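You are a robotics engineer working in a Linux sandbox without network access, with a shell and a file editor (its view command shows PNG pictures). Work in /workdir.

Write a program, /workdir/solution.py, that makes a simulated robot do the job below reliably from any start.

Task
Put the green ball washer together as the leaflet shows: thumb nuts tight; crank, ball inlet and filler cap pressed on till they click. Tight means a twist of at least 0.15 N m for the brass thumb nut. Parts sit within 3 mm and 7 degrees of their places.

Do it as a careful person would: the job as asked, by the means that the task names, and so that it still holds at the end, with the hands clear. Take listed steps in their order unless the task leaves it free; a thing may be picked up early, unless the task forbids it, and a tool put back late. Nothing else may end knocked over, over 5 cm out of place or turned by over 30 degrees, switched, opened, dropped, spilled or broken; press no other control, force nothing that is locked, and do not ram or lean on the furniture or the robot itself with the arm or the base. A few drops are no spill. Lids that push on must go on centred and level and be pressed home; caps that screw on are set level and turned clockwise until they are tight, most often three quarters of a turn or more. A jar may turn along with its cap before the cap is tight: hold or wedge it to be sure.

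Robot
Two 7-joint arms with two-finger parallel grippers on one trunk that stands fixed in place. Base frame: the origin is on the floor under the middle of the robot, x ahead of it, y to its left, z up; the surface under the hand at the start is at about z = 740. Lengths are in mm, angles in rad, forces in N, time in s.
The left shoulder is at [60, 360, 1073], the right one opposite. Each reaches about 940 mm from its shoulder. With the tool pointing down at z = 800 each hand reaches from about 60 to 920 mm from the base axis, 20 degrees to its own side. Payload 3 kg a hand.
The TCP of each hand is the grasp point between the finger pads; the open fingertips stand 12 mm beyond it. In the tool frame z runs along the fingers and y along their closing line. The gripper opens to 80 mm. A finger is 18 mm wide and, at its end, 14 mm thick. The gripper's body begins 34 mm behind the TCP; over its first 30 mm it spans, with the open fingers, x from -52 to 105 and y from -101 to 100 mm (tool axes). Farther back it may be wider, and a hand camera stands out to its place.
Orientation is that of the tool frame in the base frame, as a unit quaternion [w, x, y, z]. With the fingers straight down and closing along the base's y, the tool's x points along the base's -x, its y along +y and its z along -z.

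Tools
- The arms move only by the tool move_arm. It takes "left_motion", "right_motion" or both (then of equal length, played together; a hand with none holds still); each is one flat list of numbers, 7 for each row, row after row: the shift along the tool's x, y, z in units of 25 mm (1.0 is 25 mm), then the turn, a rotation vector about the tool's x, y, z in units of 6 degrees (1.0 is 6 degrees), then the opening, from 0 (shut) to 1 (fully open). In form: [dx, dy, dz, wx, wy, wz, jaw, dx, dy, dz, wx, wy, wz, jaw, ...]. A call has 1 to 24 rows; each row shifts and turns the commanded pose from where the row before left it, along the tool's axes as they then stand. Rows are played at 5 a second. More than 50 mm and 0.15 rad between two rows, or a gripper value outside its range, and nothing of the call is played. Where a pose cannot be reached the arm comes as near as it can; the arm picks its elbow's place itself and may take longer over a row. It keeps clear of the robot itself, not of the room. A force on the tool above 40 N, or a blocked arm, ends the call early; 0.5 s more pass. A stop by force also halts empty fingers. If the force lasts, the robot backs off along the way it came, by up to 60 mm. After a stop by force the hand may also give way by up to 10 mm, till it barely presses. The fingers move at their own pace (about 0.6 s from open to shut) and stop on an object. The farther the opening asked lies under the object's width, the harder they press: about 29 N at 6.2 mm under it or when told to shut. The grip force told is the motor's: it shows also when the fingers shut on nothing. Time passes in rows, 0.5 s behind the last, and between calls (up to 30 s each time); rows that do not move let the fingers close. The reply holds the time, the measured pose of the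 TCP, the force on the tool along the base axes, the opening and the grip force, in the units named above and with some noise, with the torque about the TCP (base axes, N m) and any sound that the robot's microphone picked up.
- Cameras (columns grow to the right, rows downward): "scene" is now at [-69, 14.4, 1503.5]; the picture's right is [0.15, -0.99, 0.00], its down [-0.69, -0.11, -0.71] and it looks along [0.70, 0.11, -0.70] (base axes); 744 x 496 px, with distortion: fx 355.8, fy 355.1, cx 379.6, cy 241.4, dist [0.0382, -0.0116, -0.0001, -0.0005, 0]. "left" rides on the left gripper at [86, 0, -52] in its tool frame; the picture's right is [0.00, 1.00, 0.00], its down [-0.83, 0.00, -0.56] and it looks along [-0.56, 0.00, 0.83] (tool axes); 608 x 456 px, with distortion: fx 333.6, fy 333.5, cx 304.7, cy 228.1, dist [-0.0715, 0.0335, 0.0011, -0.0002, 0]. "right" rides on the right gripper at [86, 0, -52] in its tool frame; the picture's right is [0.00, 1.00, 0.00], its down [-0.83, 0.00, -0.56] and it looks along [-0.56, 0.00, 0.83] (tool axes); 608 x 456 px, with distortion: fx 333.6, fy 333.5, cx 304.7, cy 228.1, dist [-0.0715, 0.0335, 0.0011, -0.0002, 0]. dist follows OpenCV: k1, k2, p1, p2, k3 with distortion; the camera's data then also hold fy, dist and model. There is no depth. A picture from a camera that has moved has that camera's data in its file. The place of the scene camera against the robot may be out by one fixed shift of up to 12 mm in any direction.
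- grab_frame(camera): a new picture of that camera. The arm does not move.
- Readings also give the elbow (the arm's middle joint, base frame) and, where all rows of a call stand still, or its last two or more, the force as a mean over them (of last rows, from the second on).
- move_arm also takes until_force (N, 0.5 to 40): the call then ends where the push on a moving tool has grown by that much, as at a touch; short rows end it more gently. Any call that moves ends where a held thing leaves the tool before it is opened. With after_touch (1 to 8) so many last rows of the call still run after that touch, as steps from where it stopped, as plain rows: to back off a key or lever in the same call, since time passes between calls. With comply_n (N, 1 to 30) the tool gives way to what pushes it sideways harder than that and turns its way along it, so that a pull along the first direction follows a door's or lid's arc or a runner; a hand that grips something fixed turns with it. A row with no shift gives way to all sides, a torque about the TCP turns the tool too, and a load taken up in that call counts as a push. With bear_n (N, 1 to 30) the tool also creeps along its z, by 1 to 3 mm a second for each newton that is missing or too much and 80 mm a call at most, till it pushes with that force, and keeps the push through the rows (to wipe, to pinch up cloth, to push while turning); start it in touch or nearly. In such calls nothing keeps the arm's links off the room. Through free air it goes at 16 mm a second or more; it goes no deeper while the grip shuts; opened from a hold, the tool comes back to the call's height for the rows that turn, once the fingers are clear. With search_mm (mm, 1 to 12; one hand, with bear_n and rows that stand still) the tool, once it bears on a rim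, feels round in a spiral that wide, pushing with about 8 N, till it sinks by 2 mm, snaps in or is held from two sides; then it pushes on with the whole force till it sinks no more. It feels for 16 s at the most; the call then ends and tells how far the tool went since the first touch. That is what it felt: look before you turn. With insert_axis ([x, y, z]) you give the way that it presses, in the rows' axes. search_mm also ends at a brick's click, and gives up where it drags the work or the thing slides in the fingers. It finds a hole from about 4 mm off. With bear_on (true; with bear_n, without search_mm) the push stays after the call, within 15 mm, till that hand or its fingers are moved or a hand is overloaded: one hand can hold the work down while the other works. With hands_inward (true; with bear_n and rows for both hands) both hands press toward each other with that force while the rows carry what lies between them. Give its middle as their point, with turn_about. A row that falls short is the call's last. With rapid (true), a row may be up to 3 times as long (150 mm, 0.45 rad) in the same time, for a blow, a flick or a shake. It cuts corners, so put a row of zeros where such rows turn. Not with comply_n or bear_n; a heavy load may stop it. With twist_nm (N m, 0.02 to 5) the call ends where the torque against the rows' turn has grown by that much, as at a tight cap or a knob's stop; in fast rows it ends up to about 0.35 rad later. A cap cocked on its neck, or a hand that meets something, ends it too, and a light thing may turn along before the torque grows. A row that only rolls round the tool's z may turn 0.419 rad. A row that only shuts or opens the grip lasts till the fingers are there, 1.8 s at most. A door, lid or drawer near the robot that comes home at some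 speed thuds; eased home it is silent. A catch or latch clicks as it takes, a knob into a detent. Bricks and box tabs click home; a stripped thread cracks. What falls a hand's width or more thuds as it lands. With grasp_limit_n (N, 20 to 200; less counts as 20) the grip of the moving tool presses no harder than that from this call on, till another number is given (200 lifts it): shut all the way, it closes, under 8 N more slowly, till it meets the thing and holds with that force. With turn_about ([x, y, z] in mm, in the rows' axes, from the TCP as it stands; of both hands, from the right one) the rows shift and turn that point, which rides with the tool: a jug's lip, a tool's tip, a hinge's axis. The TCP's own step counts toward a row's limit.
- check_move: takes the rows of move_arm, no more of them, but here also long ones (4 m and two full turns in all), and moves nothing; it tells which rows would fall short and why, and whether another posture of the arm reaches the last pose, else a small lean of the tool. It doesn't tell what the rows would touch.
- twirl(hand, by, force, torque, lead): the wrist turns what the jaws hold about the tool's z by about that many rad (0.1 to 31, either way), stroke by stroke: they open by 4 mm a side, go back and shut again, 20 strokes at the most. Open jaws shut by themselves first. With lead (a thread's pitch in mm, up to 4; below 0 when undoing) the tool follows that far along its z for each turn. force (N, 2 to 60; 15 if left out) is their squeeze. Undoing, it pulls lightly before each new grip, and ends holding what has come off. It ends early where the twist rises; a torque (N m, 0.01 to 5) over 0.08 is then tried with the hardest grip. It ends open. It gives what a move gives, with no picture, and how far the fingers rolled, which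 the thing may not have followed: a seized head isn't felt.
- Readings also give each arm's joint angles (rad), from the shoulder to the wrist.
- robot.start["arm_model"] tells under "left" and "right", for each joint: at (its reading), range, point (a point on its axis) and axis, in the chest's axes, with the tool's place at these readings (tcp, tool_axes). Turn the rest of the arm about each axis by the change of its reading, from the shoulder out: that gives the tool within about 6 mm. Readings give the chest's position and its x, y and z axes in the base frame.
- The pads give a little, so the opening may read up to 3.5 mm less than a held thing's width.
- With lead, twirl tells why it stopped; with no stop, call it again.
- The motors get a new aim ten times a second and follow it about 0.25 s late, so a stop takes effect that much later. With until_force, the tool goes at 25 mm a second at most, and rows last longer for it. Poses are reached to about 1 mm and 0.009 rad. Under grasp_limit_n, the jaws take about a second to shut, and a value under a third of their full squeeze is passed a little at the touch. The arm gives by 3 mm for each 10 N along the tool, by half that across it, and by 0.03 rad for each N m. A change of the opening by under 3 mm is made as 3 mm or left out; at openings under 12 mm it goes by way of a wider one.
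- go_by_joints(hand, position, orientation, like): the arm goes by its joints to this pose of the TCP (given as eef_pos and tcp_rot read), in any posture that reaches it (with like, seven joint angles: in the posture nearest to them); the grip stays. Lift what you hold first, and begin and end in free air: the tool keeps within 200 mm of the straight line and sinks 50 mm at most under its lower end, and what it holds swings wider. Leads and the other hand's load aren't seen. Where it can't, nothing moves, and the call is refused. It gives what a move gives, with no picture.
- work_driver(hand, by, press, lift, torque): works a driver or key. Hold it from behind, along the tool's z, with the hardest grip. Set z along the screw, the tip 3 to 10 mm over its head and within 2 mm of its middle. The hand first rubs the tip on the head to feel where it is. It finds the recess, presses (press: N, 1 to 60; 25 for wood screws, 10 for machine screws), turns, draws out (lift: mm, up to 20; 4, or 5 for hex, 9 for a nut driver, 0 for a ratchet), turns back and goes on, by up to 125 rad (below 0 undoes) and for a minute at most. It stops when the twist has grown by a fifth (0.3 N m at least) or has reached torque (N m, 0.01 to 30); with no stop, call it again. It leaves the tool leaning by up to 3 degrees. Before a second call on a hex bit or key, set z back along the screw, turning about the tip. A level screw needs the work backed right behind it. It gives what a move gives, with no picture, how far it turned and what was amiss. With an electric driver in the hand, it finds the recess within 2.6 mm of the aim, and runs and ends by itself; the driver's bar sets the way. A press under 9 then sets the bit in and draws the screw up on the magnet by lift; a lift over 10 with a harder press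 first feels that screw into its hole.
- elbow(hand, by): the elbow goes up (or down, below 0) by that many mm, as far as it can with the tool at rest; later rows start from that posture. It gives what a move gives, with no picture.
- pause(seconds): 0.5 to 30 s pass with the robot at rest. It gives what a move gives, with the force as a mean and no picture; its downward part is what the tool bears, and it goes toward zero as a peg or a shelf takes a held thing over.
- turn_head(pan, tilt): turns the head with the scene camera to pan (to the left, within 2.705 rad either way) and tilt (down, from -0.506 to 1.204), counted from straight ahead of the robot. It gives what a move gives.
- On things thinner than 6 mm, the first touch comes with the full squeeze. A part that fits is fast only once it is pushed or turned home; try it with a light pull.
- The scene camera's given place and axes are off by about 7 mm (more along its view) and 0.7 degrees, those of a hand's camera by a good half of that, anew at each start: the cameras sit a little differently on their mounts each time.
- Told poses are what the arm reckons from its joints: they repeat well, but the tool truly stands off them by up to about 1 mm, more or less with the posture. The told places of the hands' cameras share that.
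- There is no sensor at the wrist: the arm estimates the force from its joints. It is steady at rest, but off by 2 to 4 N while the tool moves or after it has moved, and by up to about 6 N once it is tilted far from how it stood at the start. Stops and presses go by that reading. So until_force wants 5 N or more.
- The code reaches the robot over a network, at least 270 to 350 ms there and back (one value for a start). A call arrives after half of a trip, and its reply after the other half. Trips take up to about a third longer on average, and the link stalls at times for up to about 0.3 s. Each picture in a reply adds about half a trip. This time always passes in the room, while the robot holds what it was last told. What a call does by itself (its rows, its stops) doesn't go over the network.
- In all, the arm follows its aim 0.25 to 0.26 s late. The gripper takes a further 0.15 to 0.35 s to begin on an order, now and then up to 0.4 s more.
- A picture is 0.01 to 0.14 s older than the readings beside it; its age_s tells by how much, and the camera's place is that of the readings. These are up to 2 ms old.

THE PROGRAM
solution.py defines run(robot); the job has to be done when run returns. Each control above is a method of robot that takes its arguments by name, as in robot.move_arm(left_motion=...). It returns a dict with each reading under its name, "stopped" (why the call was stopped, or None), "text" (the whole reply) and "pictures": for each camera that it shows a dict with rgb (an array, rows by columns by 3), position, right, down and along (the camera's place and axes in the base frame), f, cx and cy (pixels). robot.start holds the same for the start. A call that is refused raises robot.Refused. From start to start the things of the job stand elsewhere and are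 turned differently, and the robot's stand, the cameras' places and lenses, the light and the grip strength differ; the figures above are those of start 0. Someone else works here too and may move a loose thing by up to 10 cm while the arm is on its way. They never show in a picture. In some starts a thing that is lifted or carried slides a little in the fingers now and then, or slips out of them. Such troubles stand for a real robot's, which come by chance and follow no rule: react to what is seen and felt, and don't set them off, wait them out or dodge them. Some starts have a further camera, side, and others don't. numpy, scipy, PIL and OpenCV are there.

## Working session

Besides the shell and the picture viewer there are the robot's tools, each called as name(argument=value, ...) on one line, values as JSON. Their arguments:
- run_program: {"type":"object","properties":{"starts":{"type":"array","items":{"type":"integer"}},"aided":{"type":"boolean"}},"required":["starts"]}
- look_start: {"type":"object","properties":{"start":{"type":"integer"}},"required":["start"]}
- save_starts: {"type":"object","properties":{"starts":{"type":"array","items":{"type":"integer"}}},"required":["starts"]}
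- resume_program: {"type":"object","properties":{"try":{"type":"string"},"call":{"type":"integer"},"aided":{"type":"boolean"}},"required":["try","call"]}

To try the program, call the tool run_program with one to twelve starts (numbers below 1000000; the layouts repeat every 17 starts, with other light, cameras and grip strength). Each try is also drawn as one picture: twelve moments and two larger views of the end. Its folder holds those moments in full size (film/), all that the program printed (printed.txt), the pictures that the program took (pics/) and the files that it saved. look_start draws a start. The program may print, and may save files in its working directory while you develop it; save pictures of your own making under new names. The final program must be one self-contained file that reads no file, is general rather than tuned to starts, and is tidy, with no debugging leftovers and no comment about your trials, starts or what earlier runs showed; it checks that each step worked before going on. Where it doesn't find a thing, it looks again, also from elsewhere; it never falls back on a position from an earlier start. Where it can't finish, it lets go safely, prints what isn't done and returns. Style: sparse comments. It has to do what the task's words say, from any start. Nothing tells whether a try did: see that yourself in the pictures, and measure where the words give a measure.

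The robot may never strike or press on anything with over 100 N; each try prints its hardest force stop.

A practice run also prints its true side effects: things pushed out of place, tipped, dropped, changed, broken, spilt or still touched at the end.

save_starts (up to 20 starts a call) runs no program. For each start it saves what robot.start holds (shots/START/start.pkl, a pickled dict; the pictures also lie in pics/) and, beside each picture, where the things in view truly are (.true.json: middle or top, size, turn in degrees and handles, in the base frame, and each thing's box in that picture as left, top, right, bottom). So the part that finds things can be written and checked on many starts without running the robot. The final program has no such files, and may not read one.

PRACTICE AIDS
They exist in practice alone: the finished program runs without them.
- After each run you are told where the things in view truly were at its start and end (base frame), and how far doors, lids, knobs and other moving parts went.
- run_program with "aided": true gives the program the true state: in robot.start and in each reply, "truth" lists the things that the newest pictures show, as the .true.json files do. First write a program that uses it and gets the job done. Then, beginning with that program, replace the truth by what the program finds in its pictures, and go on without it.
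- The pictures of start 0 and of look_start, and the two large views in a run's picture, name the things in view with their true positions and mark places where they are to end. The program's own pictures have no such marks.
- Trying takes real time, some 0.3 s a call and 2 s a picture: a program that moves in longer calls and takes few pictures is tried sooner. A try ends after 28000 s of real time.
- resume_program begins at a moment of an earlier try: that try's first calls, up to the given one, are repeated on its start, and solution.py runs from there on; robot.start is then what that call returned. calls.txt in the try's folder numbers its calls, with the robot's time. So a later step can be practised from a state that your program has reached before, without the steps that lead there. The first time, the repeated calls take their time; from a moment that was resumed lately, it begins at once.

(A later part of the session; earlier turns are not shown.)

```bash
cd /workdir && cat src/i_job.py
```

```text
# ---------------------------------------------------------------- handling parts

class Job:
    def __init__(self, robot):
        self.bench = Bench(robot)
        self.seats = leaflet_order()

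    def prepare(self):
        bench = self.bench
        bench.find_fixtures()
        for arm in bench.arms[::-1]:
            bench.calibrate(arm)
            bench.survey(arm, 0, 2)
        for arm in bench.arms:
            bench.survey(arm, 2, None)

    def home(self, seat, out=0.0):
        return self.bench.tub.pose @ shift(*out * seat.way) @ seat.pose

    # ------------------------------------------------------------ taking and leaving

    def fetch(self, plan):
        """Looks closely at a plan's part and picks it up. Tells whether it was still there."""
        bench, arm, grip, kind = self.bench, plan.arm, plan.grip, plan.thing.kind
        hover = shift(z=max(45, bench.level + CLEAR + 16 - plan.start.tool[2, 3])) @ plan.start.tool
        arm.jaw = min(80, grip.width + 12)
        bench.travel(arm, hover)
        expected, seen = plan.thing.middle, bench.observe(arm)
        if plan.thing in bench.things and plan.thing not in seen:
            raise Trouble(f'the {kind.name} is hidden from the hand')
        thing = next((t for t in seen if t.kind is kind and np.linalg.norm(t.middle - expected) < 10), None)
        pose = thing and kind.nearest(thing.pose, plan.start.pose)
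        if thing is None or angle(pose, plan.start.pose) > 12:
            bench.blind.append(plan.start.tool)
            return False
        tool = pose @ grip.pose
        cloud = bench.cloud(thing)
        if room_for(bench, tool, arm.jaw, cloud)[1] < 1.5 or not arm.wrist_passes(cloud, (hover - tool)[2, 3]):
            raise Trouble(f'there is no room to take the {kind.name}')
        arm.move(placed(tool, (*tool[:2, 3], arm.aim[2, 3])), 30)
        self.grasp(arm, grip, thing, pose, hover, plan.stop.seated)
        return True

    def grasp(self, arm, grip, thing, pose, hover, exact):
        """Goes down on a part from above it and lifts it; if exact, measures how it sits in the fingers."""
        bench, kind, tool, wide = self.bench, thing.kind, pose @ grip.pose, arm.jaw
        low = apply(tool, arm.hand.corners)[:, 2].min() < bench.level + 1.6
        if arm.feel(shift(z=3 * low) @ tool, 10) > 3:
            arm.move(hover, 40)
            raise Trouble(f'the hand met something at the {kind.name}')
        if low:
            arm.feel(shift(z=-2) @ tool, 6, 5)
        arm.set_jaw(0)
        if not (8 if grip.skewed else grip.width - 5) < arm.opening < grip.width + 3:
            arm.set_jaw(wide)
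            arm.move(hover, 40)
            raise Trouble(f'the fingers missed the {kind.name}')
        held = inv(arm.pose) @ pose
        arm.held, arm.grip, thing.state = thing, between(held, placed(inv(grip.pose), held[:3, 3]), 0.5), 'held'
        arm.grip[1, 3] = inv(grip.pose)[1, 3]
        arm.width, arm.least = grip.width, 2 if grip.skewed else 0.7 * grip.width - 1
        arm.origin, arm.first_look = Way(0, pose, arm.aim, False), None
        if exact:
            self.check_grip(arm, bench.look(arm))
        arm.rise(hover[2, 3] + 25 - arm.aim[2, 3])
        if exact:
            self.check_grip(arm, bench.look(arm))

    def check_grip(self, arm, view):
        """Measures how the held part sits in the fingers. Its height in them is known, unless it has slid."""
        thing, solid, tool = arm.held, arm.held.kind.solid, inv(arm.mount)
        up, was = inv(view.pose)[:3, 2], tool @ arm.grip
        about = pose_of(apply(was, solid.middle), np.c_[np.cross(tool[:3, 1], up), tool[:3, 1], up])

        def fit(move, slack):
            T, share = fit_pose(view, thing, about @ move @ inv(about) @ was, slack, (7, 5, 3, 2, 2), about @ move)
            return share + likeness(view, thing, solid, T), T

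        # The heavy roller sags in the fingers, and a plate that is held by its edges is not squared up by them.
        sag, skew = 1.5 if thing.kind is ROLLER else 0.03, 2 if thing.kind in (PAD, SIGN) else 0.3
        score, T = fit(UPRIGHT, (1.5, 0.3, sag, 0.3, 0.5, skew))
        for ahead in () if arm.first_look or score > 1.5 else (-3, 3, -6, 6):
            other = fit(shift(ahead), (1.5, 0.3, sag, 0.3, 0.5, skew))
            if other[0] > score + 0.1:
                print('   AHEAD', ahead, round(score, 2), round(other[0], 2), P6(inv(about) @ other[1] @ inv(was) @ about))  #dbg
                score, T = other
        arm.first_look = arm.first_look or score
        moved = np.linalg.norm(apply(T, solid.middle) - about[:3, 3])
        if score < arm.first_look - 0.15 or score != arm.first_look and moved > 0.8:
            slid = [fit(shift(z=-slide) @ ry(swing), (0.3, 0.3, 2, 0.3, 3, 0.3)) for slide in range(0, 19, 3) for swing in (0, -8, 8)]
            score, T = max([(score, T), *slid], key=lambda f: f[0])
            print('   SLID', P6(inv(about) @ T @ inv(was) @ about), round(score, 2), 'first', round(arm.first_look, 2))  #dbg
            note(view, thing, T, 'slid')  #dbg
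            if score < 0.7 * arm.first_look or angle(T, was) > 10:
                raise Trouble(f'the {thing.kind.name} has shifted in the fingers')
        arm.grip = arm.mount @ T
        view.blockers[-1] = (thing, solid, T)

    def let_go(self, arm, pose, state):
        thing, arm.held = arm.held, None
        if thing.rest and pose is not arm.origin.pose:
            self.bench.leave_rest(thing)
        thing.pose, thing.state, thing.range = pose, state, np.inf

    def set_down(self, arm, way):
        bench, kind = self.bench, arm.held.kind
        bench.travel(arm, shift(z=CLEAR + 10) @ way.tool)
        if way is not arm.origin:
            bench.observe(arm)
            if arm.hand.clearance(shift(z=3) @ way.tool, bench.cloud(), -np.inf) < 1:
                raise Trouble(f'there is no room to set the {kind.name} down')
        arm.feel(shift(z=3) @ way.tool, 10)
        arm.feel(shift(z=-4) @ arm.aim, 6, 5)
        self.let_go(arm, way.pose, 'loose')
        arm.set_jaw(arm.width + 12)
        arm.rise(CLEAR)
        if kind.stands[0].pose[2, :3] @ way.pose[2, :3] < 0.9 or kind.stands[0].rest:
            bench.upset.add(kind)

    def tidy(self, seat=None):
        """Clears up after a step that went wrong: notes where a part slipped out, or puts it back."""
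        bench = self.bench
        for arm in bench.arms:
            if arm.held and not arm.lost_grip():
                arm.origin = arm.origin._replace(tool=arm.origin.pose @ inv(arm.grip))
                self.set_down(arm, arm.origin)
            elif arm.held:
                thing = arm.held
                self.let_go(arm, arm.pose @ arm.grip, 'seated')
                arm.rise(30)
                reach = 16 if thing.kind is ROLLER else 6
                if seat and seat.way[2] and np.linalg.norm((thing.middle - apply(self.home(seat), thing.kind.solid.middle))[:2]) < reach:
                    thing.pose, seat.thing, seat.arm = self.home(seat), thing, arm
                else:
                    bench.lose(thing)

    def drag_out(self, thing):
        """Slides a part out of a tight corner under the fingertips; tells whether there was a way to."""
        way = way_out(self.bench, thing)
        if way is None:
            return False
        arm, tool, step = way
        print('DRAG', arm.name, P6(tool @ DOWN), step)  #dbg
        arm.jaw = 0
        self.bench.travel(arm, shift(z=8) @ tool)
        arm.feel(shift(z=-4) @ tool, 8, 5)
        start = arm.pose
        arm.feel(shift(z=-1.5) @ arm.aim, 15, 5)
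        arm.feel(shift(*step - 2 * Z) @ tool, 20)
        thing.pose = shift(*(arm.pose - start)[:2, 3]) @ thing.pose
        arm.rise(CLEAR)
        return True

    def shove(self, place):
        """Drags the washer to a place by its rim or, once that is covered, by the lid's block or the ball inlet."""
        bench = self.bench
        handles = [(way.cost, *key, inv(bench.tub.pose) @ way.tool) for t in bench.assembly() if t.kind in (TUB, LID, INLET)
                   for key, way in ways_to(bench, t.kind, t.pose, bench.cloud(t), t.kind.grips).items()]
        if not handles:
            raise Trouble('there is no hold on the washer')
        _, arm, grip, hold = min(handles, key=lambda handle: handle[0])
        bench.refind_washer(arm)
        arm.jaw = min(80, grip.width + 12)
        bench.travel(arm, bench.tub.pose @ hold)
        arm.set_jaw(0)
        start = arm.pose
        if arm.opening > 2:
            step = (place - bench.tub.pose)[:3, 3]
            arm.feel(shift(*step + 5 * unit(step)) @ arm.aim, 36, 12)
        bench.move_washer(shift(*(arm.pose - start)[:2, 3]))
        arm.set_jaw(grip.width + 12)
        arm.rise(40)
        bench.refind_washer(arm)

    def put_washer_back(self):
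        bench = self.bench
        if bench.place is not None and distance(bench.tub.pose, bench.place) < 15:
            bench.place = None
        if bench.place is not None and slides_freely(bench, bench.place):
            self.shove(bench.place)
            return False
        return True

    # ------------------------------------------------------------ fitting

    def enter(self, arm, seat):
        """Brings the held part into its seat as far as it goes lightly; returns how far it is from home."""
        bench = self.bench
        way = bench.tub.pose[:3, :3] @ seat.way

        def tool(out, aside=0 * Z):
            return shift(*bench.tub.pose[:3, :3] @ aside) @ self.home(seat, out) @ inv(arm.grip)

        def left():
            return (arm.pose - tool(0))[:3, 3] @ way

        def lookout():
            return shift(z=70 * (1 - seat.way[2])) @ tool(seat.entry + 10)

        bench.travel(arm, lookout())
        for attempt in range(3):
            for _ in range(3):
                view = bench.look(arm)
                self.check_grip(arm, view)
                if seat.kind is not LID and not bench.track_washer(view, seat.pose[:3, 3]):
                    bench.refind_washer(arm)
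                    bench.travel(arm, lookout())
                elif distance(lookout(), arm.pose) > 2.5 or angle(lookout(), arm.pose) > 1.5:
                    arm.move(lookout(), 25)
                else:
                    break
            arm.line_up(tool(seat.entry + 3, seat.asides[seat.tries % len(seat.asides)]), way)
            seat.tries += 1
            rise = max(room_for(bench, tool(0), arm.width + 6, bench.cloud(), seat.drop)[0], seat.gap)
            goal = shift(*way * (rise - seat.entry - 3)) @ arm.aim
            near = shift(*9 * way) @ goal
            arm.play(line(arm.aim, near, 25) + line(near, goal, 10), touching=True, until_force=8)
            print('   rise', rise, 'left', round(left(), 1))  #dbg
            if left() > max(rise + 2.5, seat.short) and seat.kind is not ROLLER:
                arm.search(-way, 3 + attempt)
                print('   SEARCHED', (arm.pose - tool(0))[:3, 3])  #dbg
                arm.feel(shift(*way * (rise - left())) @ arm.aim, 8, 10)
            beside = np.linalg.norm(np.cross((arm.pose - tool(0))[:3, 3], way)) > (8 if seat.kind is LID else 4.8)
            if left() < max(rise + 2.5, seat.short) and not beside:
                return left()
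            arm.move(shift(*way * (seat.entry + 10 - left())) @ arm.aim, 25)
        raise Trouble(f'the {seat.name} does not go in')

    def insert(self, arm, seat):
        bench, arm.clicked = self.bench, False
        left = self.enter(arm, seat)
        if seat.kind is NUT and left < 2.5:
            arm.rise(seat.entry + 10)
            arm.grip, arm.origin = arm.grip @ NUT.flip, arm.origin._replace(pose=arm.origin.pose @ NUT.flip)
            raise Trouble('the thumb nut finds no thread, so it is upside down')
        if seat.kind is CRANK and not arm.clicked:
            self.squeeze_on(arm)
        elif seat.press and not arm.clicked:
            arm.feel(shift(z=-22) @ arm.aim, 25, 10)
            print('   pressed', (arm.pose @ arm.grip - self.home(seat))[:3, 3], arm.clicked)  #dbg
        seat.thing, seat.arm, seat.fast = arm.held, arm, seat.press and arm.clicked
        self.let_go(arm, self.home(seat), 'seated')
        if seat.kind is NUT and arm.pose[2, 2] < -0.998:
            seat.fast = self.screw(arm, seat, left)
        arm.set_jaw(arm.width + 6)
        arm.rise(seat.entry + 25 - left)

    def squeeze_on(self, arm):
        """Presses the held crank on while the left hand backs the far end of the axle, so that the tub stays."""
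        bench, helper = self.bench, self.bench.arms[0]
        way = bench.tub.pose[:3, 1]
        back = bench.tub.pose @ shift(0, 61, 67.4) @ rz(90) @ ry(35) @ DOWN @ shift(-9, 0, -12)
        helper.jaw = 0
        bench.travel(helper, shift(*9 * way) @ back, alone=False)
        helper.feel(shift(*-3 * way) @ back, 5, 8)
        for force in (16, 25, 33):
            if not arm.clicked:
                arm.feel(shift(*24 * way) @ arm.aim, force, 6)
                print('   pressed', force, (inv(bench.tub.pose) @ arm.pose @ arm.grip)[:3, 3], arm.clicked)  #dbg
        helper.move(shift(*9 * way) @ helper.aim, 25)
        helper.rise(70)
        if not arm.clicked:
            arm.feel(shift(*-28 * way) @ arm.aim, 30)
            raise Trouble('the crank does not click')

    def inspect(self, seat):
        """The pose in which a part is seen at its seat, and whether clearly. That it sits wrongly takes a second view."""
        bench, arm, thing, solid = self.bench, seat.arm, seat.thing, seat.kind.solid

        def fit(guess, doubt):
            T = view.local(guess)
            about = placed(view.local(bench.tub.pose), apply(T, solid.middle))
            T, share = fit_pose(view, thing, T, (*0.5 + 2.5 * np.abs(seat.way), 1, 1, 1), (5, 3, 2), about)
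            return share + likeness(view, thing, solid, T) - doubt, view.pose @ T

        faint = []
        for yaw in (None, 0, 60, -60):
            thing.pose = self.home(seat)
            if yaw is None or bench.stand_off(arm, thing.middle, 190, yaw):
                view = bench.look(arm)
                if not bench.track_washer(view, seat.pose[:3, 3]) and yaw == 0:
                    bench.refind_washer(arm)
                    continue
                fits = [fit(self.home(seat, out), 0.004 * out) for out in np.arange(0, max(seat.drop, seat.short) + 5, 4)]
                fits += [fit(bench.tub.pose @ seat.usual @ fault, 0.06) for fault in seat.faults]
                score, pose = max(fits, key=lambda f: f[0])
                if seat.kind is UPPER and UPPER in bench.upset:
                    pose = face_groove(view, thing, pose)
                note(view, thing, view.local(pose), 'seat')  #dbg
                print('   seated', round(score, 2), P6(inv(self.home(seat) @ shift(*solid.middle)) @ pose @ shift(*solid.middle)), seat.fast, np.round([f[0] for f in fits[len(fits) - len(seat.faults):]], 2))  #dbg
                if seat.fast or score > 1.3 and (yaw is not None or self.in_line(seat, pose)):
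                    return pose, True
                if seat.kind is ROLLER and score > 1.05:
                    faint.append((score, pose))
        if faint:
            return max(faint, key=lambda f: f[0])[1], False
        bench.lose(thing)
        raise Trouble(f'the {seat.name} is not in its seat')

    def height(self, seat, pose):
        """How far out of its seat a part stands at a pose."""
        middle = seat.kind.solid.middle
        return (apply(pose, middle) - apply(self.home(seat), middle)) @ self.bench.tub.pose[:3, :3] @ seat.way

    def in_line(self, seat, pose):
        home = self.home(seat)
        return angle(seat.kind.nearest(pose, home), home) < 3.2 and self.height(seat, pose) > -3.3

    def secure(self, seat):
        """Sees that a part is home, pressing or turning it if need be. One that stays out counts as loose again."""
        fastened = seat.press or seat.kind is NUT
        for force in (28, 36, 0) if seat.press else (10, 15, 0):
            pose, clear = self.inspect(seat)
            out, in_line = self.height(seat, pose), self.in_line(seat, pose) and (clear or not force)
            if seat.fast or in_line and out < 2.2 and not (fastened and force):
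                seat.done = True
                return
            if force and seat.kind is ROLLER and pose[:3, 1] @ self.home(seat)[:3, 1] > 0:
                self.reseat(seat, pose)
            elif force and seat.kind is NUT:
                self.screw_on(seat, max(out, 0))
            elif force and (in_line or fastened):
                self.push(seat, force, max(out, 0))
            else:
                break
        seat.thing.pose, seat.thing.state = pose, 'loose'
        raise Trouble(f'the {seat.name} does not sit right')

    def push(self, seat, force, out):
        """Presses a part home with the fingertips."""
        arm, thing = seat.arm, seat.thing
        corners = apply(thing.pose, seat.kind.solid.corners)
        top = corners[corners[:, 2] > corners[:, 2].max() - 0.5].mean(0)
        tool = placed(thing.pose @ inv(arm.grip), top) @ shift(z=-12)
        arm.jaw, arm.clicked = 41 if seat.kind is INLET else 0, False
        self.bench.travel(arm, shift(z=out + 12) @ tool)
        arm.feel(shift(z=-15 if seat.press else 0) @ tool, force, 10)
        print('   PUSHED', (arm.pose - tool)[:3, 3], arm.clicked)  #dbg
        seat.fast = seat.press and arm.clicked
        arm.rise(out + 32)
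        arm.set_jaw(60)

    def best_way(self, seat):
        """The arm that gets at a part in its seat most easily, and its way to do so."""
        ways = ways_to(self.bench, seat.kind, self.home(seat), self.bench.cloud(seat.thing), seat.kind.grips, seat)
        (arm, _), way = min(ways.items(), key=lambda item: item[1].cost)
        return arm, way

    def reseat(self, seat, pose):
        """Lifts the roller off its bearings and sets it in anew. The tub leaves the fingers little room for that."""
        arm, way = self.best_way(seat)
        grip = Grip(inv(way.pose) @ way.tool, ROLLER.grips[0].width)
        seat.pose, arm.jaw = inv(self.bench.tub.pose) @ way.pose, grip.width + 7
        pose = placed(way.pose, pose[:3, 3])
        hover = shift(z=45) @ pose @ grip.pose
        self.bench.travel(arm, hover)
        self.grasp(arm, grip, seat.thing, pose, hover, True)
        self.insert(arm, seat)

    def screw_on(self, seat, high):
        """Takes hold of a nut that is on its stud, with the hand that suits best, and tightens it."""
        bench = self.bench
        arm, way = self.best_way(seat)
        seat.arm, arm.jaw, arm.grip = arm, 32, inv(way.tool) @ self.home(seat)
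        bench.travel(arm, shift(z=high + 18) @ way.tool)
        bench.track_washer(bench.look(arm), seat.pose[:3, 3])
        arm.feel(self.home(seat, high) @ inv(arm.grip), 8)
        seat.fast = self.screw(arm, seat, high)
        arm.set_jaw(28)
        arm.rise(35)

    def screw(self, arm, seat, high):
        """Turns a nut down its stud, stroke by stroke; tells whether it got tight."""
        nut = arm.pose @ arm.grip
        axis, start = shift(*nut[:3, 3]), placed(arm.pose, (*arm.pose[:2, 3], (self.home(seat) @ inv(arm.grip))[2, 3]))

        def tool(turned, down):
            return shift(z=max(high - down, 1)) @ axis @ rz(turned) @ inv(axis) @ start

        def stroke(stop, step, lead):
            turns = np.linspace(now, stop, 1 + int(np.ceil(abs(stop - now) / step)))
            return [tool(turned, down + lead * (now - turned) / 360) for turned in turns]

        first, last = swing_of(self.bench, arm, lambda turned: tool(turned, high), seat.thing)
        print('   swing', first, last)  #dbg
        now, down, pries = 0, 0.0, 0
        while down < high + 3 and first - last >= 50 and pries < 2:
            if now - last < min(90, first - last):
                arm.jaw = 30
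                if arm.play([arm.aim] + stroke(first, 21, 0)[1:], rapid=True):
                    break
                now = first
            arm.jaw, stop = 0, last
            if down < high:
                stop = max(last, now - 360 * (high + 0.1 - down))
                if arm.play([arm.aim] + stroke(stop, 21, 1)[1:], touching=True, rapid=True):
                    break
            else:
                pries += self.count_pries(arm, stroke(stop, 11, 1), 2 - pries)
            if arm.opening < 15:
                return False
            now, down = stop, down + (now - stop) / 360
        return pries == 2

    @staticmethod
    def count_pries(arm, poses, most):
        """Turns on in small steps. Once a nut holds out against the full grip, each of its corners pries the fingers apart."""
        least, pries = np.inf, 0
        for pose in poses:
            if pries < most and least > 15:
                arm.play([pose], touching=True, rapid=True)
                print('      M', arm.moment[2], arm.opening)  #dbg
                pries, least = (pries + 1, arm.opening) if arm.opening > least + 0.5 else (pries, min(least, arm.opening))
        return pries

    # ------------------------------------------------------------ the whole job

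    def make_way(self, seat):
        """Moves the washer aside if that lets a hand get at a part; tells whether it did."""
        place = better_place(self.bench, seat)
        if place is not None:
            self.shove(place)
            self.bench.shunned.clear()
        return place is not None

    def carry(self, seat):
        """Takes a part to its seat, or one stage nearer to it."""
        bench = self.bench
        if seat.tries >= 10:
            raise Stuck(f'the {seat.name} does not go home')
        if seat.kind in bench.missing() and seat.searches < 2:
            bench.seek(seat.kind)
            seat.searches += seat.kind in bench.missing()
        if not bench.loose(seat.kind):
            raise (Trouble if seat.searches < 2 else Stuck)(f'no {seat.kind.name} was found')
        plan = plan_for(bench, seat)
        if (plan is None or plan.grip.skewed and bench.shunned.total() >= 8) and self.make_way(seat):
            return
        if plan is None:
            seat.dead_ends += 1
            if seat.dead_ends > 5 or seat.dead_ends > 1 and not any(self.drag_out(thing) for thing in bench.loose(seat.kind)):
                raise Stuck(f'there is no way to bring the {seat.kind.name} to its seat')
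            bench.look_anew(seat.kind)
            return
        try:
            if plan.stop.seated:
                seat.pose = inv(bench.tub.pose) @ plan.stop.pose
            # The lid in the hand hides the tub, which is therefore looked at before.
            if seat.kind is LID:
                bench.refind_washer(plan.arm)
            if self.fetch(plan):
                self.insert(plan.arm, seat) if plan.stop.seated else self.set_down(plan.arm, plan.stop)
        except Trouble:
            if not (plan.arm.held and plan.arm.lost_grip()):
                bench.shunned[plan.arm, plan.grip] += 4
            raise

    def install(self, seat):
        self.tidy(seat)
        thing = seat.thing
        # A part that sat wrongly and was then missed from above is looked for in its seat again.
        if thing and thing.state == 'loose' and seat.kind in self.bench.missing() and thing not in self.bench.things:
            if distance(thing.pose, self.home(seat)) < 30:
                thing.state = 'seated'
                self.bench.things.append(thing)
        if not (thing and thing.state == 'seated'):
            self.carry(seat)
        if seat.thing and seat.thing.state == 'seated':
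            self.secure(seat)
        return seat.done

    def assemble(self):
        if not keep_trying(self.prepare, 3):
            raise Stuck('the table could not be surveyed')
        for seat in self.seats:
            self.bench.shunned.clear()
            if not keep_trying(lambda: self.install(seat), 36):
                raise Stuck(f'the {seat.name} could not be fitted')
            keep_trying(self.put_washer_back, 2)

    def lay_down(self, arm):
        """Lowers a part that cannot be put back till it rests on whatever is below, and lets go."""
        lowest = apply(arm.aim @ arm.grip, arm.held.kind.solid.corners)[:, 2].min()
        arm.feel(shift(z=self.bench.level - lowest) @ arm.aim, 6)
        self.let_go(arm, arm.pose @ arm.grip, 'loose')
        arm.set_jaw(arm.width + 12)
        arm.rise(CLEAR)

    def withdraw(self):
        keep_trying(self.tidy, 2)
        for arm in self.bench.arms:
            if arm.held:
                self.lay_down(arm)
        keep_trying(self.put_washer_back, 2)
        for arm in self.bench.arms:
            self.bench.park(arm)


def keep_trying(step, tries):
    """Runs a step till it neither meets trouble nor returns False; tells whether it got through."""
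    for _ in range(tries):
        try:
            if step() is not False:
                return True
        except (Trouble, ValueError, cv2.error) as trouble:
            print(f'Trouble: {trouble}.')
            if not isinstance(trouble, Trouble): print('!!', traceback.format_exc()[-900:])  #dbg
    return False


def run(robot):
    job = Job(robot)
    try:
        job.assemble()
    except Stuck as stuck:
        print(f'Stopped: {stuck}.')
    keep_trying(job.withdraw, 3)
    undone = [seat.name for seat in job.seats if not seat.done]
    unsure = [seat.name for seat in job.seats if seat.done and (seat.press or seat.kind is NUT) and not seat.fast]
    if undone:
        print('Not fitted: ' + ', '.join(undone) + '.')
    if unsure:
        print('In place, but not felt tight or heard to click: ' + ', '.join(unsure) + '.')
    if not undone and not unsure:
        print('Done: the ball washer is put together.')
```

```bash
cd /workdir && sed -n 416,860p solution.py
```

```text
        beyond = np.abs(points @ self.axes - self.offsets).reshape(len(points), len(self.halves), 3) - self.halves
        gap = np.sqrt(np.square(np.maximum(beyond, 0)).sum(2).min(initial=most ** 2))
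        return min(gap, 2 * (apply(T, self.corners)[:, 2].min() - level))


@lru_cache(None)
def bare_hand(opening):
    return Hand(min(80, opening))


# ---------------------------------------------------------------- pictures

def blur(image, sigma):
    return cv2.GaussianBlur(image, (0, 0), sigma)


def disc(radius):
    return cv2.getStructuringElement(cv2.MORPH_ELLIPSE, (2 * round(radius) + 1,) * 2)


class View:
    """One picture with its lens, the pose of its camera and, once known, the table's hue in that camera."""

    def __init__(self, picture, level=740.0, hue=None):
        self.rgb = np.asarray(picture['rgb'])[..., :3]
        self.size = np.array(self.rgb.shape[1::-1])
        self.focal = np.array([picture['f'], picture.get('fy', picture['f'])])
        self.centre = np.array([picture['cx'], picture['cy']])
        self.lens = np.array(picture.get('dist', np.zeros(5)), float)
        self.pose = self.told = pose_of(picture['position'], np.transpose([picture[k] for k in ('right', 'down', 'along')]))
        self.level, self.hue = level, hue
        self.blockers = []
        tone = self.rgb.astype(np.float32)
        self.tone = blur(tone * np.float32(120 / np.percentile(tone, 70)), 0.6)

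    def local(self, T):
        return inv(self.pose) @ T

    def project(self, points):
        """Pixels of points given in the camera's axes."""
        n = points[..., :2] / np.maximum(points[..., 2:], 1.0)
        x, y = n[..., 0], n[..., 1]
        k1, k2, p1, p2, k3 = self.lens
        r = np.minimum(x * x + y * y, 2.0)
        skew = np.stack([2 * p1 * x * y + p2 * (r + 2 * x * x), p1 * (r + 2 * y * y) + 2 * p2 * x * y], -1)
        pixels = (n * (1 + r * (k1 + r * (k2 + r * k3)))[..., None] + skew) * self.focal + self.centre
        return np.clip(pixels, -9000, 9000)

    def pixels(self, points):
        return self.project(apply(inv(self.pose), points))

    def on_level(self, pixels, z):
        K = np.array([[self.focal[0], 0, self.centre[0]], [0, self.focal[1], self.centre[1]], [0, 0, 1]])
        n = cv2.undistortPoints(np.asarray(pixels, float).reshape(-1, 1, 2), K, self.lens).reshape(-1, 2)
        rays = np.c_[n, np.ones(len(n))] @ self.pose[:3, :3].T
        return self.pose[:3, 3] + rays * (z - self.pose[2, 3]) / np.minimum(rays[:, 2:], -1e-3)

    def shows(self, points, but=None):
        """Which points in the camera's axes lie in the picture with nothing known in front of them."""
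        uv = self.project(points)
        ok = (points[:, 2] > 20) & (uv > 3).all(1) & (uv < self.size - 4).all(1)
        rays = unit(points)
        for owner, solid, T in self.blockers:
            if owner is not but:
                middle = apply(T, solid.middle)
                near = ok & (np.linalg.norm(np.cross(rays, middle), axis=1) < solid.radius)
                if near.any():
                    back = inv(T)
                    ok[near] = ~solid.hides(back[:3, 3], apply(back, points[near]))
        return ok

    def paint(self, canvas, solid, T, colour=None, origin=(0, 0), zoom=1.0):
        """Draws a solid at T in the camera's axes, far pieces first."""
        points = apply(T, solid.corners)
        uv = np.round((self.project(points) - origin) * zoom * 8).astype(np.int32)
        pieces = zip(np.split(points, solid.cuts), np.split(uv, solid.cuts), solid.colours)
        for piece, corners, own in sorted(pieces, key=lambda p: -np.linalg.norm(p[0], axis=1).min()):
            if piece[:, 2].max() > 20:
                cv2.fillConvexPoly(canvas, cv2.convexHull(corners), colour or own, shift=3)
        for outline, normal, own in solid.prints:
            if (inv(T)[:3, 3] - outline[0]) @ normal > 0:
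                corners = np.round((self.project(apply(T, outline)) - origin) * zoom * 8).astype(np.int32)
                cv2.fillConvexPoly(canvas, corners, colour or own, shift=3)
        return canvas

    def sample(self, image, pixels):
        uv = np.ascontiguousarray(pixels, np.float32).reshape(len(pixels), -1, 2)
        values = cv2.remap(image, uv, None, cv2.INTER_LINEAR, borderMode=cv2.BORDER_REPLICATE)
        return values.reshape(pixels.shape[:-1] + image.shape[2:])

    @cached_property
    def colours(self):
        """The colour class of each pixel, judged against the table top near it."""
        log = np.log(blur(self.tone, 0.7) + 8)
        look = np.dstack([log[..., 0] - log[..., 1], log[..., 2] - log[..., 1], log.mean(2)])
        coarse = cv2.resize(look, None, fx=0.125, fy=0.125, interpolation=cv2.INTER_AREA)
        grid = np.mgrid[:coarse.shape[0], :coarse.shape[1]][::-1].reshape(2, -1).T * 8 + 3.5
        ground = self.on_level(grid, self.level).reshape(coarse.shape)
        bare = (np.abs(ground[..., 0] - 700) < 200) & (np.abs(ground[..., 1] - 80) < 520) & (coarse[..., 2] > 4.2)
        if self.hue is None:
            hues = coarse[bare & (coarse[..., 0] > -0.3), :2]
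            self.hue = hues[cKDTree(hues).query_ball_point(hues, 0.03, return_length=True).argmax()]
        table = np.float32([*self.hue, 4.8])
        for band, bright in ((0.08, 5), (0.08, 0.5), (0.05, 0.25)):
            bare &= (np.abs(coarse - table) < (band, band, bright)).all(2)
            table = np.median(coarse[bare], 0) if bare.sum() > 20 else table
        weight = bare[..., None].astype(np.float32)
        nearby = blur((coarse - table) * weight, 3) / (blur(weight, 3)[..., None] + 0.02)
        red, blue, light = np.moveaxis(look - table - cv2.resize(nearby, tuple(self.size)), 2, 0)
        slope = np.hypot(*np.gradient(look[..., 2]))
        scale = self.focal[0] / max(self.pose[2, 3] - self.level, 100)
        odd = ((light > 0.1) | (blue > 0.055) | (slope > 0.045)).astype(np.uint8)
        odd = cv2.erode(cv2.morphologyEx(odd, cv2.MORPH_CLOSE, disc(2.5 * scale)), disc(1))
        dark = cv2.morphologyEx((light < -0.62).astype(np.uint8), cv2.MORPH_OPEN, disc(1.2 * scale))
        classes = np.where(odd, PALE, TABLE).astype(np.uint8)
        classes[(blue < -0.13) & (red > 0.06)] = WOOD
        classes[(dark > 0) & (blue > -0.1)] = BLACK
        classes[(blue < -0.42) & (red > -0.2)] = YELLOW
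        classes[red < -0.3] = GREEN
        classes[(blue > 0.4) & (red < -0.25)] = BLUE
        classes[(red > 0.45) & (blue > -0.3)] = RED
        return classes

    @cached_property
    def grain(self):
        """The direction of the edge at each pixel as a doubled angle, its length telling how clear it is."""
        down, right = np.gradient(blur(self.tone, 0.5), axis=(0, 1))
        xx, yy, xy = (right * right).sum(2), (down * down).sum(2), (right * down).sum(2)
        power = xx + yy
        return np.dstack([xx - yy, 2 * xy]) / (power + 4 * np.sqrt(power) + 6)[..., None]

    def find_edges(self, pixels, normals, reach):
        """Offset along each normal to the likeliest edge in reach, and how clear that edge is."""
        steps = np.arange(-reach - 1.5, reach + 1.6, 0.5)
        line = pixels[:, None] + steps[:, None] * normals[:, None]
        across = normals[:, None, ::-1] * (1.2, -1.2)
        profile = sum(self.sample(self.tone, line + k * across) for k in (-1, 0, 1)) / 3
        slope = np.linalg.norm(profile[:, 4:] - profile[:, :-4], axis=2) / 2
        left, mid, right = slope[:, :-2], slope[:, 1:-1], slope[:, 2:]
        steps = steps[3:-3]
        score = ((mid >= left) & (mid > right)) * mid / (mid + 12) * np.exp(-(steps / reach) ** 2)
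        row, best = np.arange(len(mid)), score.argmax(1)
        left, mid, right = left[row, best], mid[row, best], right[row, best]
        offset = steps[best] + 0.25 * np.clip((right - left) / np.maximum(2 * mid - left - right, 1e-6), -1, 1)
        return offset, (score[row, best] > 0) * mid ** 2 / (mid ** 2 + 25)


def edge_scores(view, owner, solid, poses):
    """How well each of many like poses, in the camera's axes, lays the solid's edges along the picture's."""
    T = poses[len(poses) // 2]
    points, along, rounding = solid.seen_edges(inv(T)[:3, 3])
    keep = np.flatnonzero(view.shows(apply(T, points), owner))
    if len(keep) < 8:
        return 1e-6 * (np.arange(len(poses)) == len(poses) // 2)
    keep = keep[np.linspace(0, len(keep) - 1, min(len(keep), 130)).astype(int)]
    uv, ahead = (view.project(p @ poses[:, :3, :3].transpose(0, 2, 1) + poses[:, None, :3, 3])
                 for p in (points[keep], points[keep] + 0.2 * along[keep]))
    x, y = np.moveaxis(unit(ahead - uv), 2, 0)
    grain, weight = view.sample(view.grain, uv), np.where(rounding[keep], 0.5, 1)
    return (grain[..., 0] * (y * y - x * x) - grain[..., 1] * 2 * x * y) @ weight / weight.sum()


def match_edges(view, owner, solid, T, reach):
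    """Pairs the visible edges of a solid, at T in the camera's axes, with edges in the picture."""
    points, along, rounding = solid.seen_edges(inv(T)[:3, 3])
    keep = view.shows(apply(T, points), owner)
    points, along, rounding, outline = points[keep], along[keep], rounding[keep], rounding[keep] == 0
    uv = view.project(apply(T, points))
    direction = view.project(apply(T, points + 0.2 * along)) - uv
    normals = unit(direction)[:, ::-1] * (1, -1)
    if len(points) == 0:
        return points, uv, normals, np.zeros(0), np.zeros(0)
    offset, clear = view.find_edges(uv, normals, reach)
    spacing = np.linalg.norm(direction, axis=1) * solid.step / 0.2
    weight = np.minimum(1, spacing / 2.5) / (1 + (rounding * view.focal[0] / apply(T, points)[:, 2]) ** 4)
    pairs = cKDTree(uv).query_pairs(reach + 1.5 + np.median(spacing) / 2, output_type='ndarray')
    a, b = np.r_[pairs, pairs[:, ::-1]].T
    gap = ((uv[b] - uv[a]) * normals[a]).sum(1)
    twin = (np.abs((normals[a] * normals[b]).sum(1)) > 0.9) & (np.abs(gap) < reach + 1.5)
    twin &= np.linalg.norm(np.cross(points[b] - points[a], along[a]), axis=1) > 1.2
    a, b, gap = a[twin], b[twin], gap[twin]
    # Edges that lie this close merge: the picture's edge may be anywhere between them.
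    low, high = np.zeros((2, len(uv)))
    np.minimum.at(low, a, gap)
    np.maximum.at(high, a, gap)
    offset = offset - 0.8 * np.clip(offset, np.maximum(low, -3), np.minimum(high, 3))
    weight[a] *= 0.6
    weight[a[outline[b] & ~outline[a]]] *= 0.15
    return points, uv + offset[:, None] * normals, normals, clear, weight


def fit_edges(sightings, slack, reaches=(6, 4, 2.5, 2), start=None):
    """Fits x so that each (view, owner, solid, pose(x) in the camera's axes) lies on the picture's edges.

    slack is how far each number of x may be from zero. Returns x and, for each sighting,
    the share of its edges that were found in place.
    """
    slack = np.asarray(slack, float)
    x = np.zeros(len(slack)) if start is None else np.array(start, float)
    for reach in reaches:
        matches = [match_edges(view, owner, solid, pose(x), reach) for view, owner, solid, pose in sightings]
        clear, weight = (np.concatenate([m[k] for m in matches]) for k in (3, 4))

        def misses(x):
            return np.concatenate([((s[0].project(apply(s[3](x), m[0])) - m[1]) * m[2]).sum(1)
                                   for s, m in zip(sightings, matches)])

        miss = misses(x)
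        J = np.stack([(misses(x + 0.01 * e) - miss) / 0.01 for e in np.eye(len(x))], 1)
        step = np.zeros(len(x))
        for scale in (0.8, 0.5, 0.3, 0.25, 0.25):
            w = clear * weight / (1 + ((miss + J @ step) / (scale * reach)) ** 2) ** 2
            step = -np.linalg.solve((J.T * w) @ J + np.diag(slack ** -2), (J.T * w) @ miss + x / slack ** 2)
        x = x + step
    hits = weight * np.minimum(1, 2 * clear) * (np.abs(miss + J @ step) < 1.0)
    ends = np.cumsum([len(m[3]) for m in matches])[:-1]
    return x, [h.sum() / (w.sum() + 2) for h, w in zip(np.split(hits, ends), np.split(weight, ends))]


def fit_pose(view, thing, T, slack, reaches=(4, 2.5, 2), about=None):
    """Fits a thing near T in the camera's axes, moving it along the axes of a frame (its own at its middle if none)."""
    solid = thing.kind.solid
    about = T @ shift(*solid.middle) if about is None else about
    rest = inv(about) @ T
    x, (share,) = fit_edges([(view, thing, solid, lambda x: about @ twist(x) @ rest)], slack, reaches)
    return about @ twist(x) @ rest, share


# ---------------------------------------------------------------- the kit

UPRIGHT = np.eye(4)
HALF_TURN = (UPRIGHT, rz(180))
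ROUND = tuple(rz(yaw) for yaw in range(0, 360, 15))

# A way to lie on the table: the part's pose, the colour it is then sought by, and what it rests in.
Stand = namedtuple('Stand', 'pose colour rest')


class Kind:
    """A sort of part: its shape, how it may lie (the usual way first) and how it is held.

    grips are sure enough to fit it with; spare grips only serve to move it or turn it over;
    alike are the turns that make no difference; a two-faced part looks much the same upside down.
    """

    def __init__(self, name, solid, count=0, stands=(), grips=(), spare=(), alike=(UPRIGHT,), two_faced=False):
        self.name, self.solid, self.count, self.two_faced = name, solid, count, two_faced
        self.stands, self.grips, self.spare, self.alike = stands, grips, spare, alike
        self.flip = shift(*solid.middle) @ rx(180) @ shift(*-solid.middle)

    @cached_property
    def skewed(self):
        """For each way to lie, grips from all sides that serve to get it into the open."""
        grips = []
        for stand, _, rest in self.stands:
            corners = apply(stand, self.solid.corners)
            for yaw in self.headings(stand, 7.5) if rest is None else ():
                low, high = (f(corners @ rz(yaw)[:3, :3], 0) for f in (np.min, np.max))
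                at, width = inv(stand) @ rz(yaw) @ shift(*(low + high)[:2] / 2), high[1] - low[1]
                grips += [Grip(grip.pose, width, grip.cost + 12, stand[2, :3])
                          for grip in from_above(high[2] / 2 - 4, width, [0], spread(48, 8), at) if width < 68]
        return grips

    def headings(self, pose, step):
        """The headings in which it looks different when it lies like that."""
        up = pose[2, :3]
        return np.arange(0, 360 / sum(up @ T[:3, :3] @ up > 0.999 for T in self.alike), step)

    def spins(self, pose):
        return len(self.headings(pose, 30)) > 1

    def nearest(self, pose, other):
        """Of the poses that look the same as this one, the one nearest to the other."""
        return min((pose @ T for T in self.alike), key=lambda T: angle(T, other))

    def same_way_up(self, pose, other):
        return pose @ self.flip if self.two_faced and pose[:3, 2] @ other[:3, 2] < -0.3 else pose


class Thing:
    """A thing on the table; its state is 'fixed', 'loose', 'held', 'seated' or 'lost'.

    range is the least distance it was seen from (more, if only in part), share the part of its edges last found.
    """

    def __init__(self, kind, pose, state, rest=None):
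        self.kind, self.pose, self.state, self.rest = kind, pose, state, rest
        self.range, self.share = np.inf, 0.0

    @property
    def middle(self):
        return apply(self.pose, self.kind.solid.middle)


class Grip:
    """The tool's pose on a part, the width between the fingers, and how much the grip is shunned.

    In a skewed grip the part may turn as the fingers close; it must lie with a certain side up.
    """

    def __init__(self, pose, width, cost=0.0, up=None):
        self.pose, self.width, self.cost, self.up, self.skewed = pose, width, cost, up, up is not None


class Seat:
    """A part's place on the tub.

    entry is how high above it the part first meets the washer, gap and drop how far at least and
    at most it is left to slide by itself, short how far from home it may stop till it is pressed
    or screwed on, press tells whether it must click, asides are the offsets with which to try it
    in turn, turns are the ways round in which it may sit and faults the ways it may sit wrongly.
    """

    def __init__(self, name, kind, pose, entry, gap=0.0, drop=0.0, short=0.0, press=False, way=Z,
                 asides=(0 * Z,), turns=None, faults=()):
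        self.name, self.kind, self.pose, self.way, self.asides = name, kind, pose, way, asides
        self.entry, self.gap, self.drop, self.short, self.press = entry, gap, drop, short, press
        self.usual, self.turns, self.faults = pose, turns or kind.alike, faults
        self.thing = self.arm = None
        self.fast = self.done = False
        self.tries = self.searches = self.dead_ends = 0


def lying(solid, colour, *turns):
    return [Stand(shift(z=-apply(T, solid.corners)[:, 2].min()) @ T, colour, None) for T in (UPRIGHT, *turns)]


def from_above(floor, width, yaws, tilts=spread(30, 10), at=UPRIGHT, cost=0.0):
    """Grips whose fingertips reach down to a height over a place on the part."""
    return [Grip(at @ shift(z=floor + 12 * np.cos(rad(tilt)) + 9.5 * abs(np.sin(rad(tilt)))) @ rz(yaw) @ ry(-tilt) @ DOWN,
                 width, cost + abs(tilt) / 10) for yaw in yaws for tilt in tilts]


def all_round(solid, width, at):
    """Grips that close along the y of a place on the part, from every side, with the fingertips short of its far faces."""
    corners = apply(inv(at), solid.corners)
    low, high = corners.min(0) + 1.2, corners.max(0) - 1.2
    grips = []
    for side in (quarter + slant for quarter in range(0, 360, 90) for slant in (0, 18, 33, 42, 48, 57, 72)):
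        back, across = ry(side)[:3, 2], 9.5 * np.abs(ry(side)[:3, 0])
        tip = np.where(back > 0.5, np.maximum(-8 * back, low + across), -8 * back)
        tip = np.where(back < -0.5, np.minimum(tip, high - across), tip)
        grips += [Grip(at @ shift(*tip + 12 * back) @ ry(side) @ DOWN @ T, width, 6) for T in HALF_TURN]
    return [grip for grip in grips if bare_hand(width + 9).clearance(grip.pose, solid.cloud, -np.inf) > 2.5]


def pad_kind():
    s = make_pad()
    grips = from_above(46, 50, (0, 180), spread(40, 10)) + from_above(47, 4, (90, -90), cost=4)
    return Kind('brush pad', s, 2, lying(s, BLUE, ry(90), ry(-90)), grips, all_round(s, 50, shift(z=42)))


def bearing_kind(name, s, grips):
    middle = shift(*s.middle)
    spare = all_round(s, 13.8, middle) + all_round(s, 33.6, middle @ rz(90))
    return Kind(name, s, 2, lying(s, s.colours[0], rx(90), rx(180), ry(90)), grips, spare, HALF_TURN, True)


def round_kind(name, s, count, width, level, grips, two_faced=False):
    return Kind(name, s, count, lying(s, s.colours[0], ry(90), ry(180)), grips, all_round(s, width, shift(z=level)), ROUND, two_faced)


def roller_kind():
    s = make_roller()
    return Kind('roller', s, 1, [Stand(shift(z=31.4), PALE, CRADLE), *lying(s, PALE)],
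                [Grip(T @ shift(z=18.5) @ DOWN, 44) for T in HALF_TURN], alike=tuple(ry(spin) for spin in range(0, 360, 10)))


def crank_kind():
    s = make_crank()
    grips = [grip for side in (90, -90) for grip in from_above(-7, 19.4, (90, -90), spread(20, 10), shift(0, -39.5, -42) @ ry(side))]
    spare = [grip for side in (90, -90) for grip in from_above(-7, 20.4, (0, 180), at=shift(0, -10.2, 0) @ ry(side), cost=6)]
    return Kind('crank', s, 1, lying(s, RED, ry(-90), ry(90))[1:], grips, spare)


def lid_kind():
    s = make_lid()
    grips = from_above(8, 70.6, (0, 180), spread(10, 10), shift(6)) + from_above(8, 14, (90, -90), [0], shift(6))
    return Kind('lid', s, 1, lying(s, GREEN), grips)


def sign_kind():
    s = make_sign()
    grips = from_above(50, 60, (0, 180), spread(40, 10)) + from_above(50, 4, (90, -90), cost=4) + all_round(s, 60, shift(z=48))
    return Kind('sign', s, 1, [Stand(shift(z=5), WOOD, STAND), *lying(s, PALE, ry(90), ry(-90))[1:]], grips)


CRADLE = Kind('cradle', make_rest(WOOD, (-33, 33, -41, 41, 0, 5), (15, 23, -41, 41, 5, 11), (-23, -15, -41, 41, 5, 11)))
STAND = Kind('stand', make_rest(WOOD, (-20, 20, -40, 40, 0, 5), (2.5, 9, -40, 40, 5, 22), (-9, -2.5, -40, 40, 5, 22)))
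TUB = Kind('tub', make_tub(), grips=from_above(89, 11, (90, -90), [0], shift(-85)))
LEAFLET = Kind('leaflet', make_leaflet())
PAD, ROLLER, CRANK, LID, SIGN = pad_kind(), roller_kind(), crank_kind(), lid_kind(), sign_kind()
LOWER = bearing_kind('lower bearing', make_bearing(16, PALE, lambda z: 16 - z),
                     from_above(5, 13.8, [0]) + from_above(3, 33.6, [90]) + from_above(8, 33.6, [90], spread(30, 5), cost=5))
UPPER = bearing_kind('upper bearing', make_bearing(31, BLACK, lambda z: z),
                     from_above(15, 13.8, [0], spread(40, 10)) + from_above(17, 33.6, [90]))
NUT = round_kind('thumb nut', make_nut(), 4, 22, 6,
                 from_above(3, 22, [0], [0]) + from_above(3, 22, [0], (-24, -16, -8, 8, 16, 24), cost=16), True)
INLET = round_kind('ball inlet', make_inlet(), 1, 58, 18, from_above(12, 58, [0], spread(20, 10)))
CAP = round_kind('filler cap', make_cap(), 1, 30, 13, from_above(10, 30, [0]))
PARTS = (LID, ROLLER, SIGN, CRANK, INLET, PAD, CAP, NUT, UPPER, LOWER)
FINGER, FINGER_MARKS, AXLE_END = make_finger(), make_finger_marks(), make_axle_end()


def leaflet_order():
    """The seats in the order of the leaflet's steps."""
    sides = (('right', -1), ('left', 1))
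    one_edge_out = [shift(0, 25 * y) @ rz(-yaw * y) @ shift(0, -25 * y) for _, y in sides for yaw in (12, 22)]
    return [
        *(Seat(f'{end} brush pad', PAD, rz(yaw) @ shift(81.3, 0, 38.5), 62, 1, 24, faults=one_edge_out)
          for end, yaw in (('far', 0), ('near', 180))),
        *(Seat(f'{side} lower bearing', LOWER, shift(-0.4, 52.5 * y, 52), 48, 1, 16) for side, y in sides),
        Seat('roller', ROLLER, shift(z=67.4), 38, 1, asides=np.outer((0, 1.3, -1.3, 2.5, -2.5), Y),
             faults=[rz(180), *(shift(0, aside * y, 4.3) @ rx(4.7 * y) for _, y in sides for aside in (2, 6, 10, 14))]),
        *(Seat(f'{side} upper bearing', UPPER, shift(-0.4, 52.5 * y, 68), 32, 1, 10, asides=np.outer((0.5, 1.4, 2.3), y * Y))
          for side, y in sides),
        Seat('crank', CRANK, shift(0, -68.4, 67.4) @ ry(-90), 14, short=6, press=True, way=-Y, turns=(UPRIGHT, ry(180))),
        Seat('lid', LID, shift(z=99.8), 17),
        *(Seat(f'{end} {side} thumb nut', NUT, shift(75 * x, 63 * y, 104.8), 12, short=8.5)
          for end, x in (('near', -1), ('far', 1)) for side, y in sides[::-x]),
        Seat('filler cap', CAP, shift(55, 0, 97.8), 7, short=4, press=True),
        Seat('ball inlet', INLET, shift(-47, 0, 97.8), 7, short=4, press=True),
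        Seat('sign', SIGN, shift(5.95, 0, 104.8), 20, short=12),
    ]


# ---------------------------------------------------------------- finding things

SUITS = np.eye(SLATE + 1, dtype=np.float32)    # how well a colour of a model goes with each colour class
SUITS[PALE, BLACK], SUITS[SLATE, [BLUE, PALE, BLACK]] = 0.6, (1, 0.7, 0.7)

# A thing as it may be in a picture, how well its colours suit, and the share of its edges found.
Match = namedtuple('Match', 'thing colour share')


def slide_template(view, pieces, masks, box):
    """Slides the picture of (solid, pose) pieces over a box of pixels.

    masks[c] tells how well each pixel suits colour c, masks[TABLE] how well it suits the surround.
    Returns the best score and the shift in pixels that gives it.
    """
    local = [(solid, view.local(T)) for solid, T in pieces]
    uv = np.concatenate([view.project(apply(T, solid.corners)) for solid, T in local])
    scale = view.focal[0] / max(apply(local[-1][1], local[-1][0].middle)[2], 30)
    zoom = min(1.0, 70 / np.ptp(uv, axis=0).max())
```

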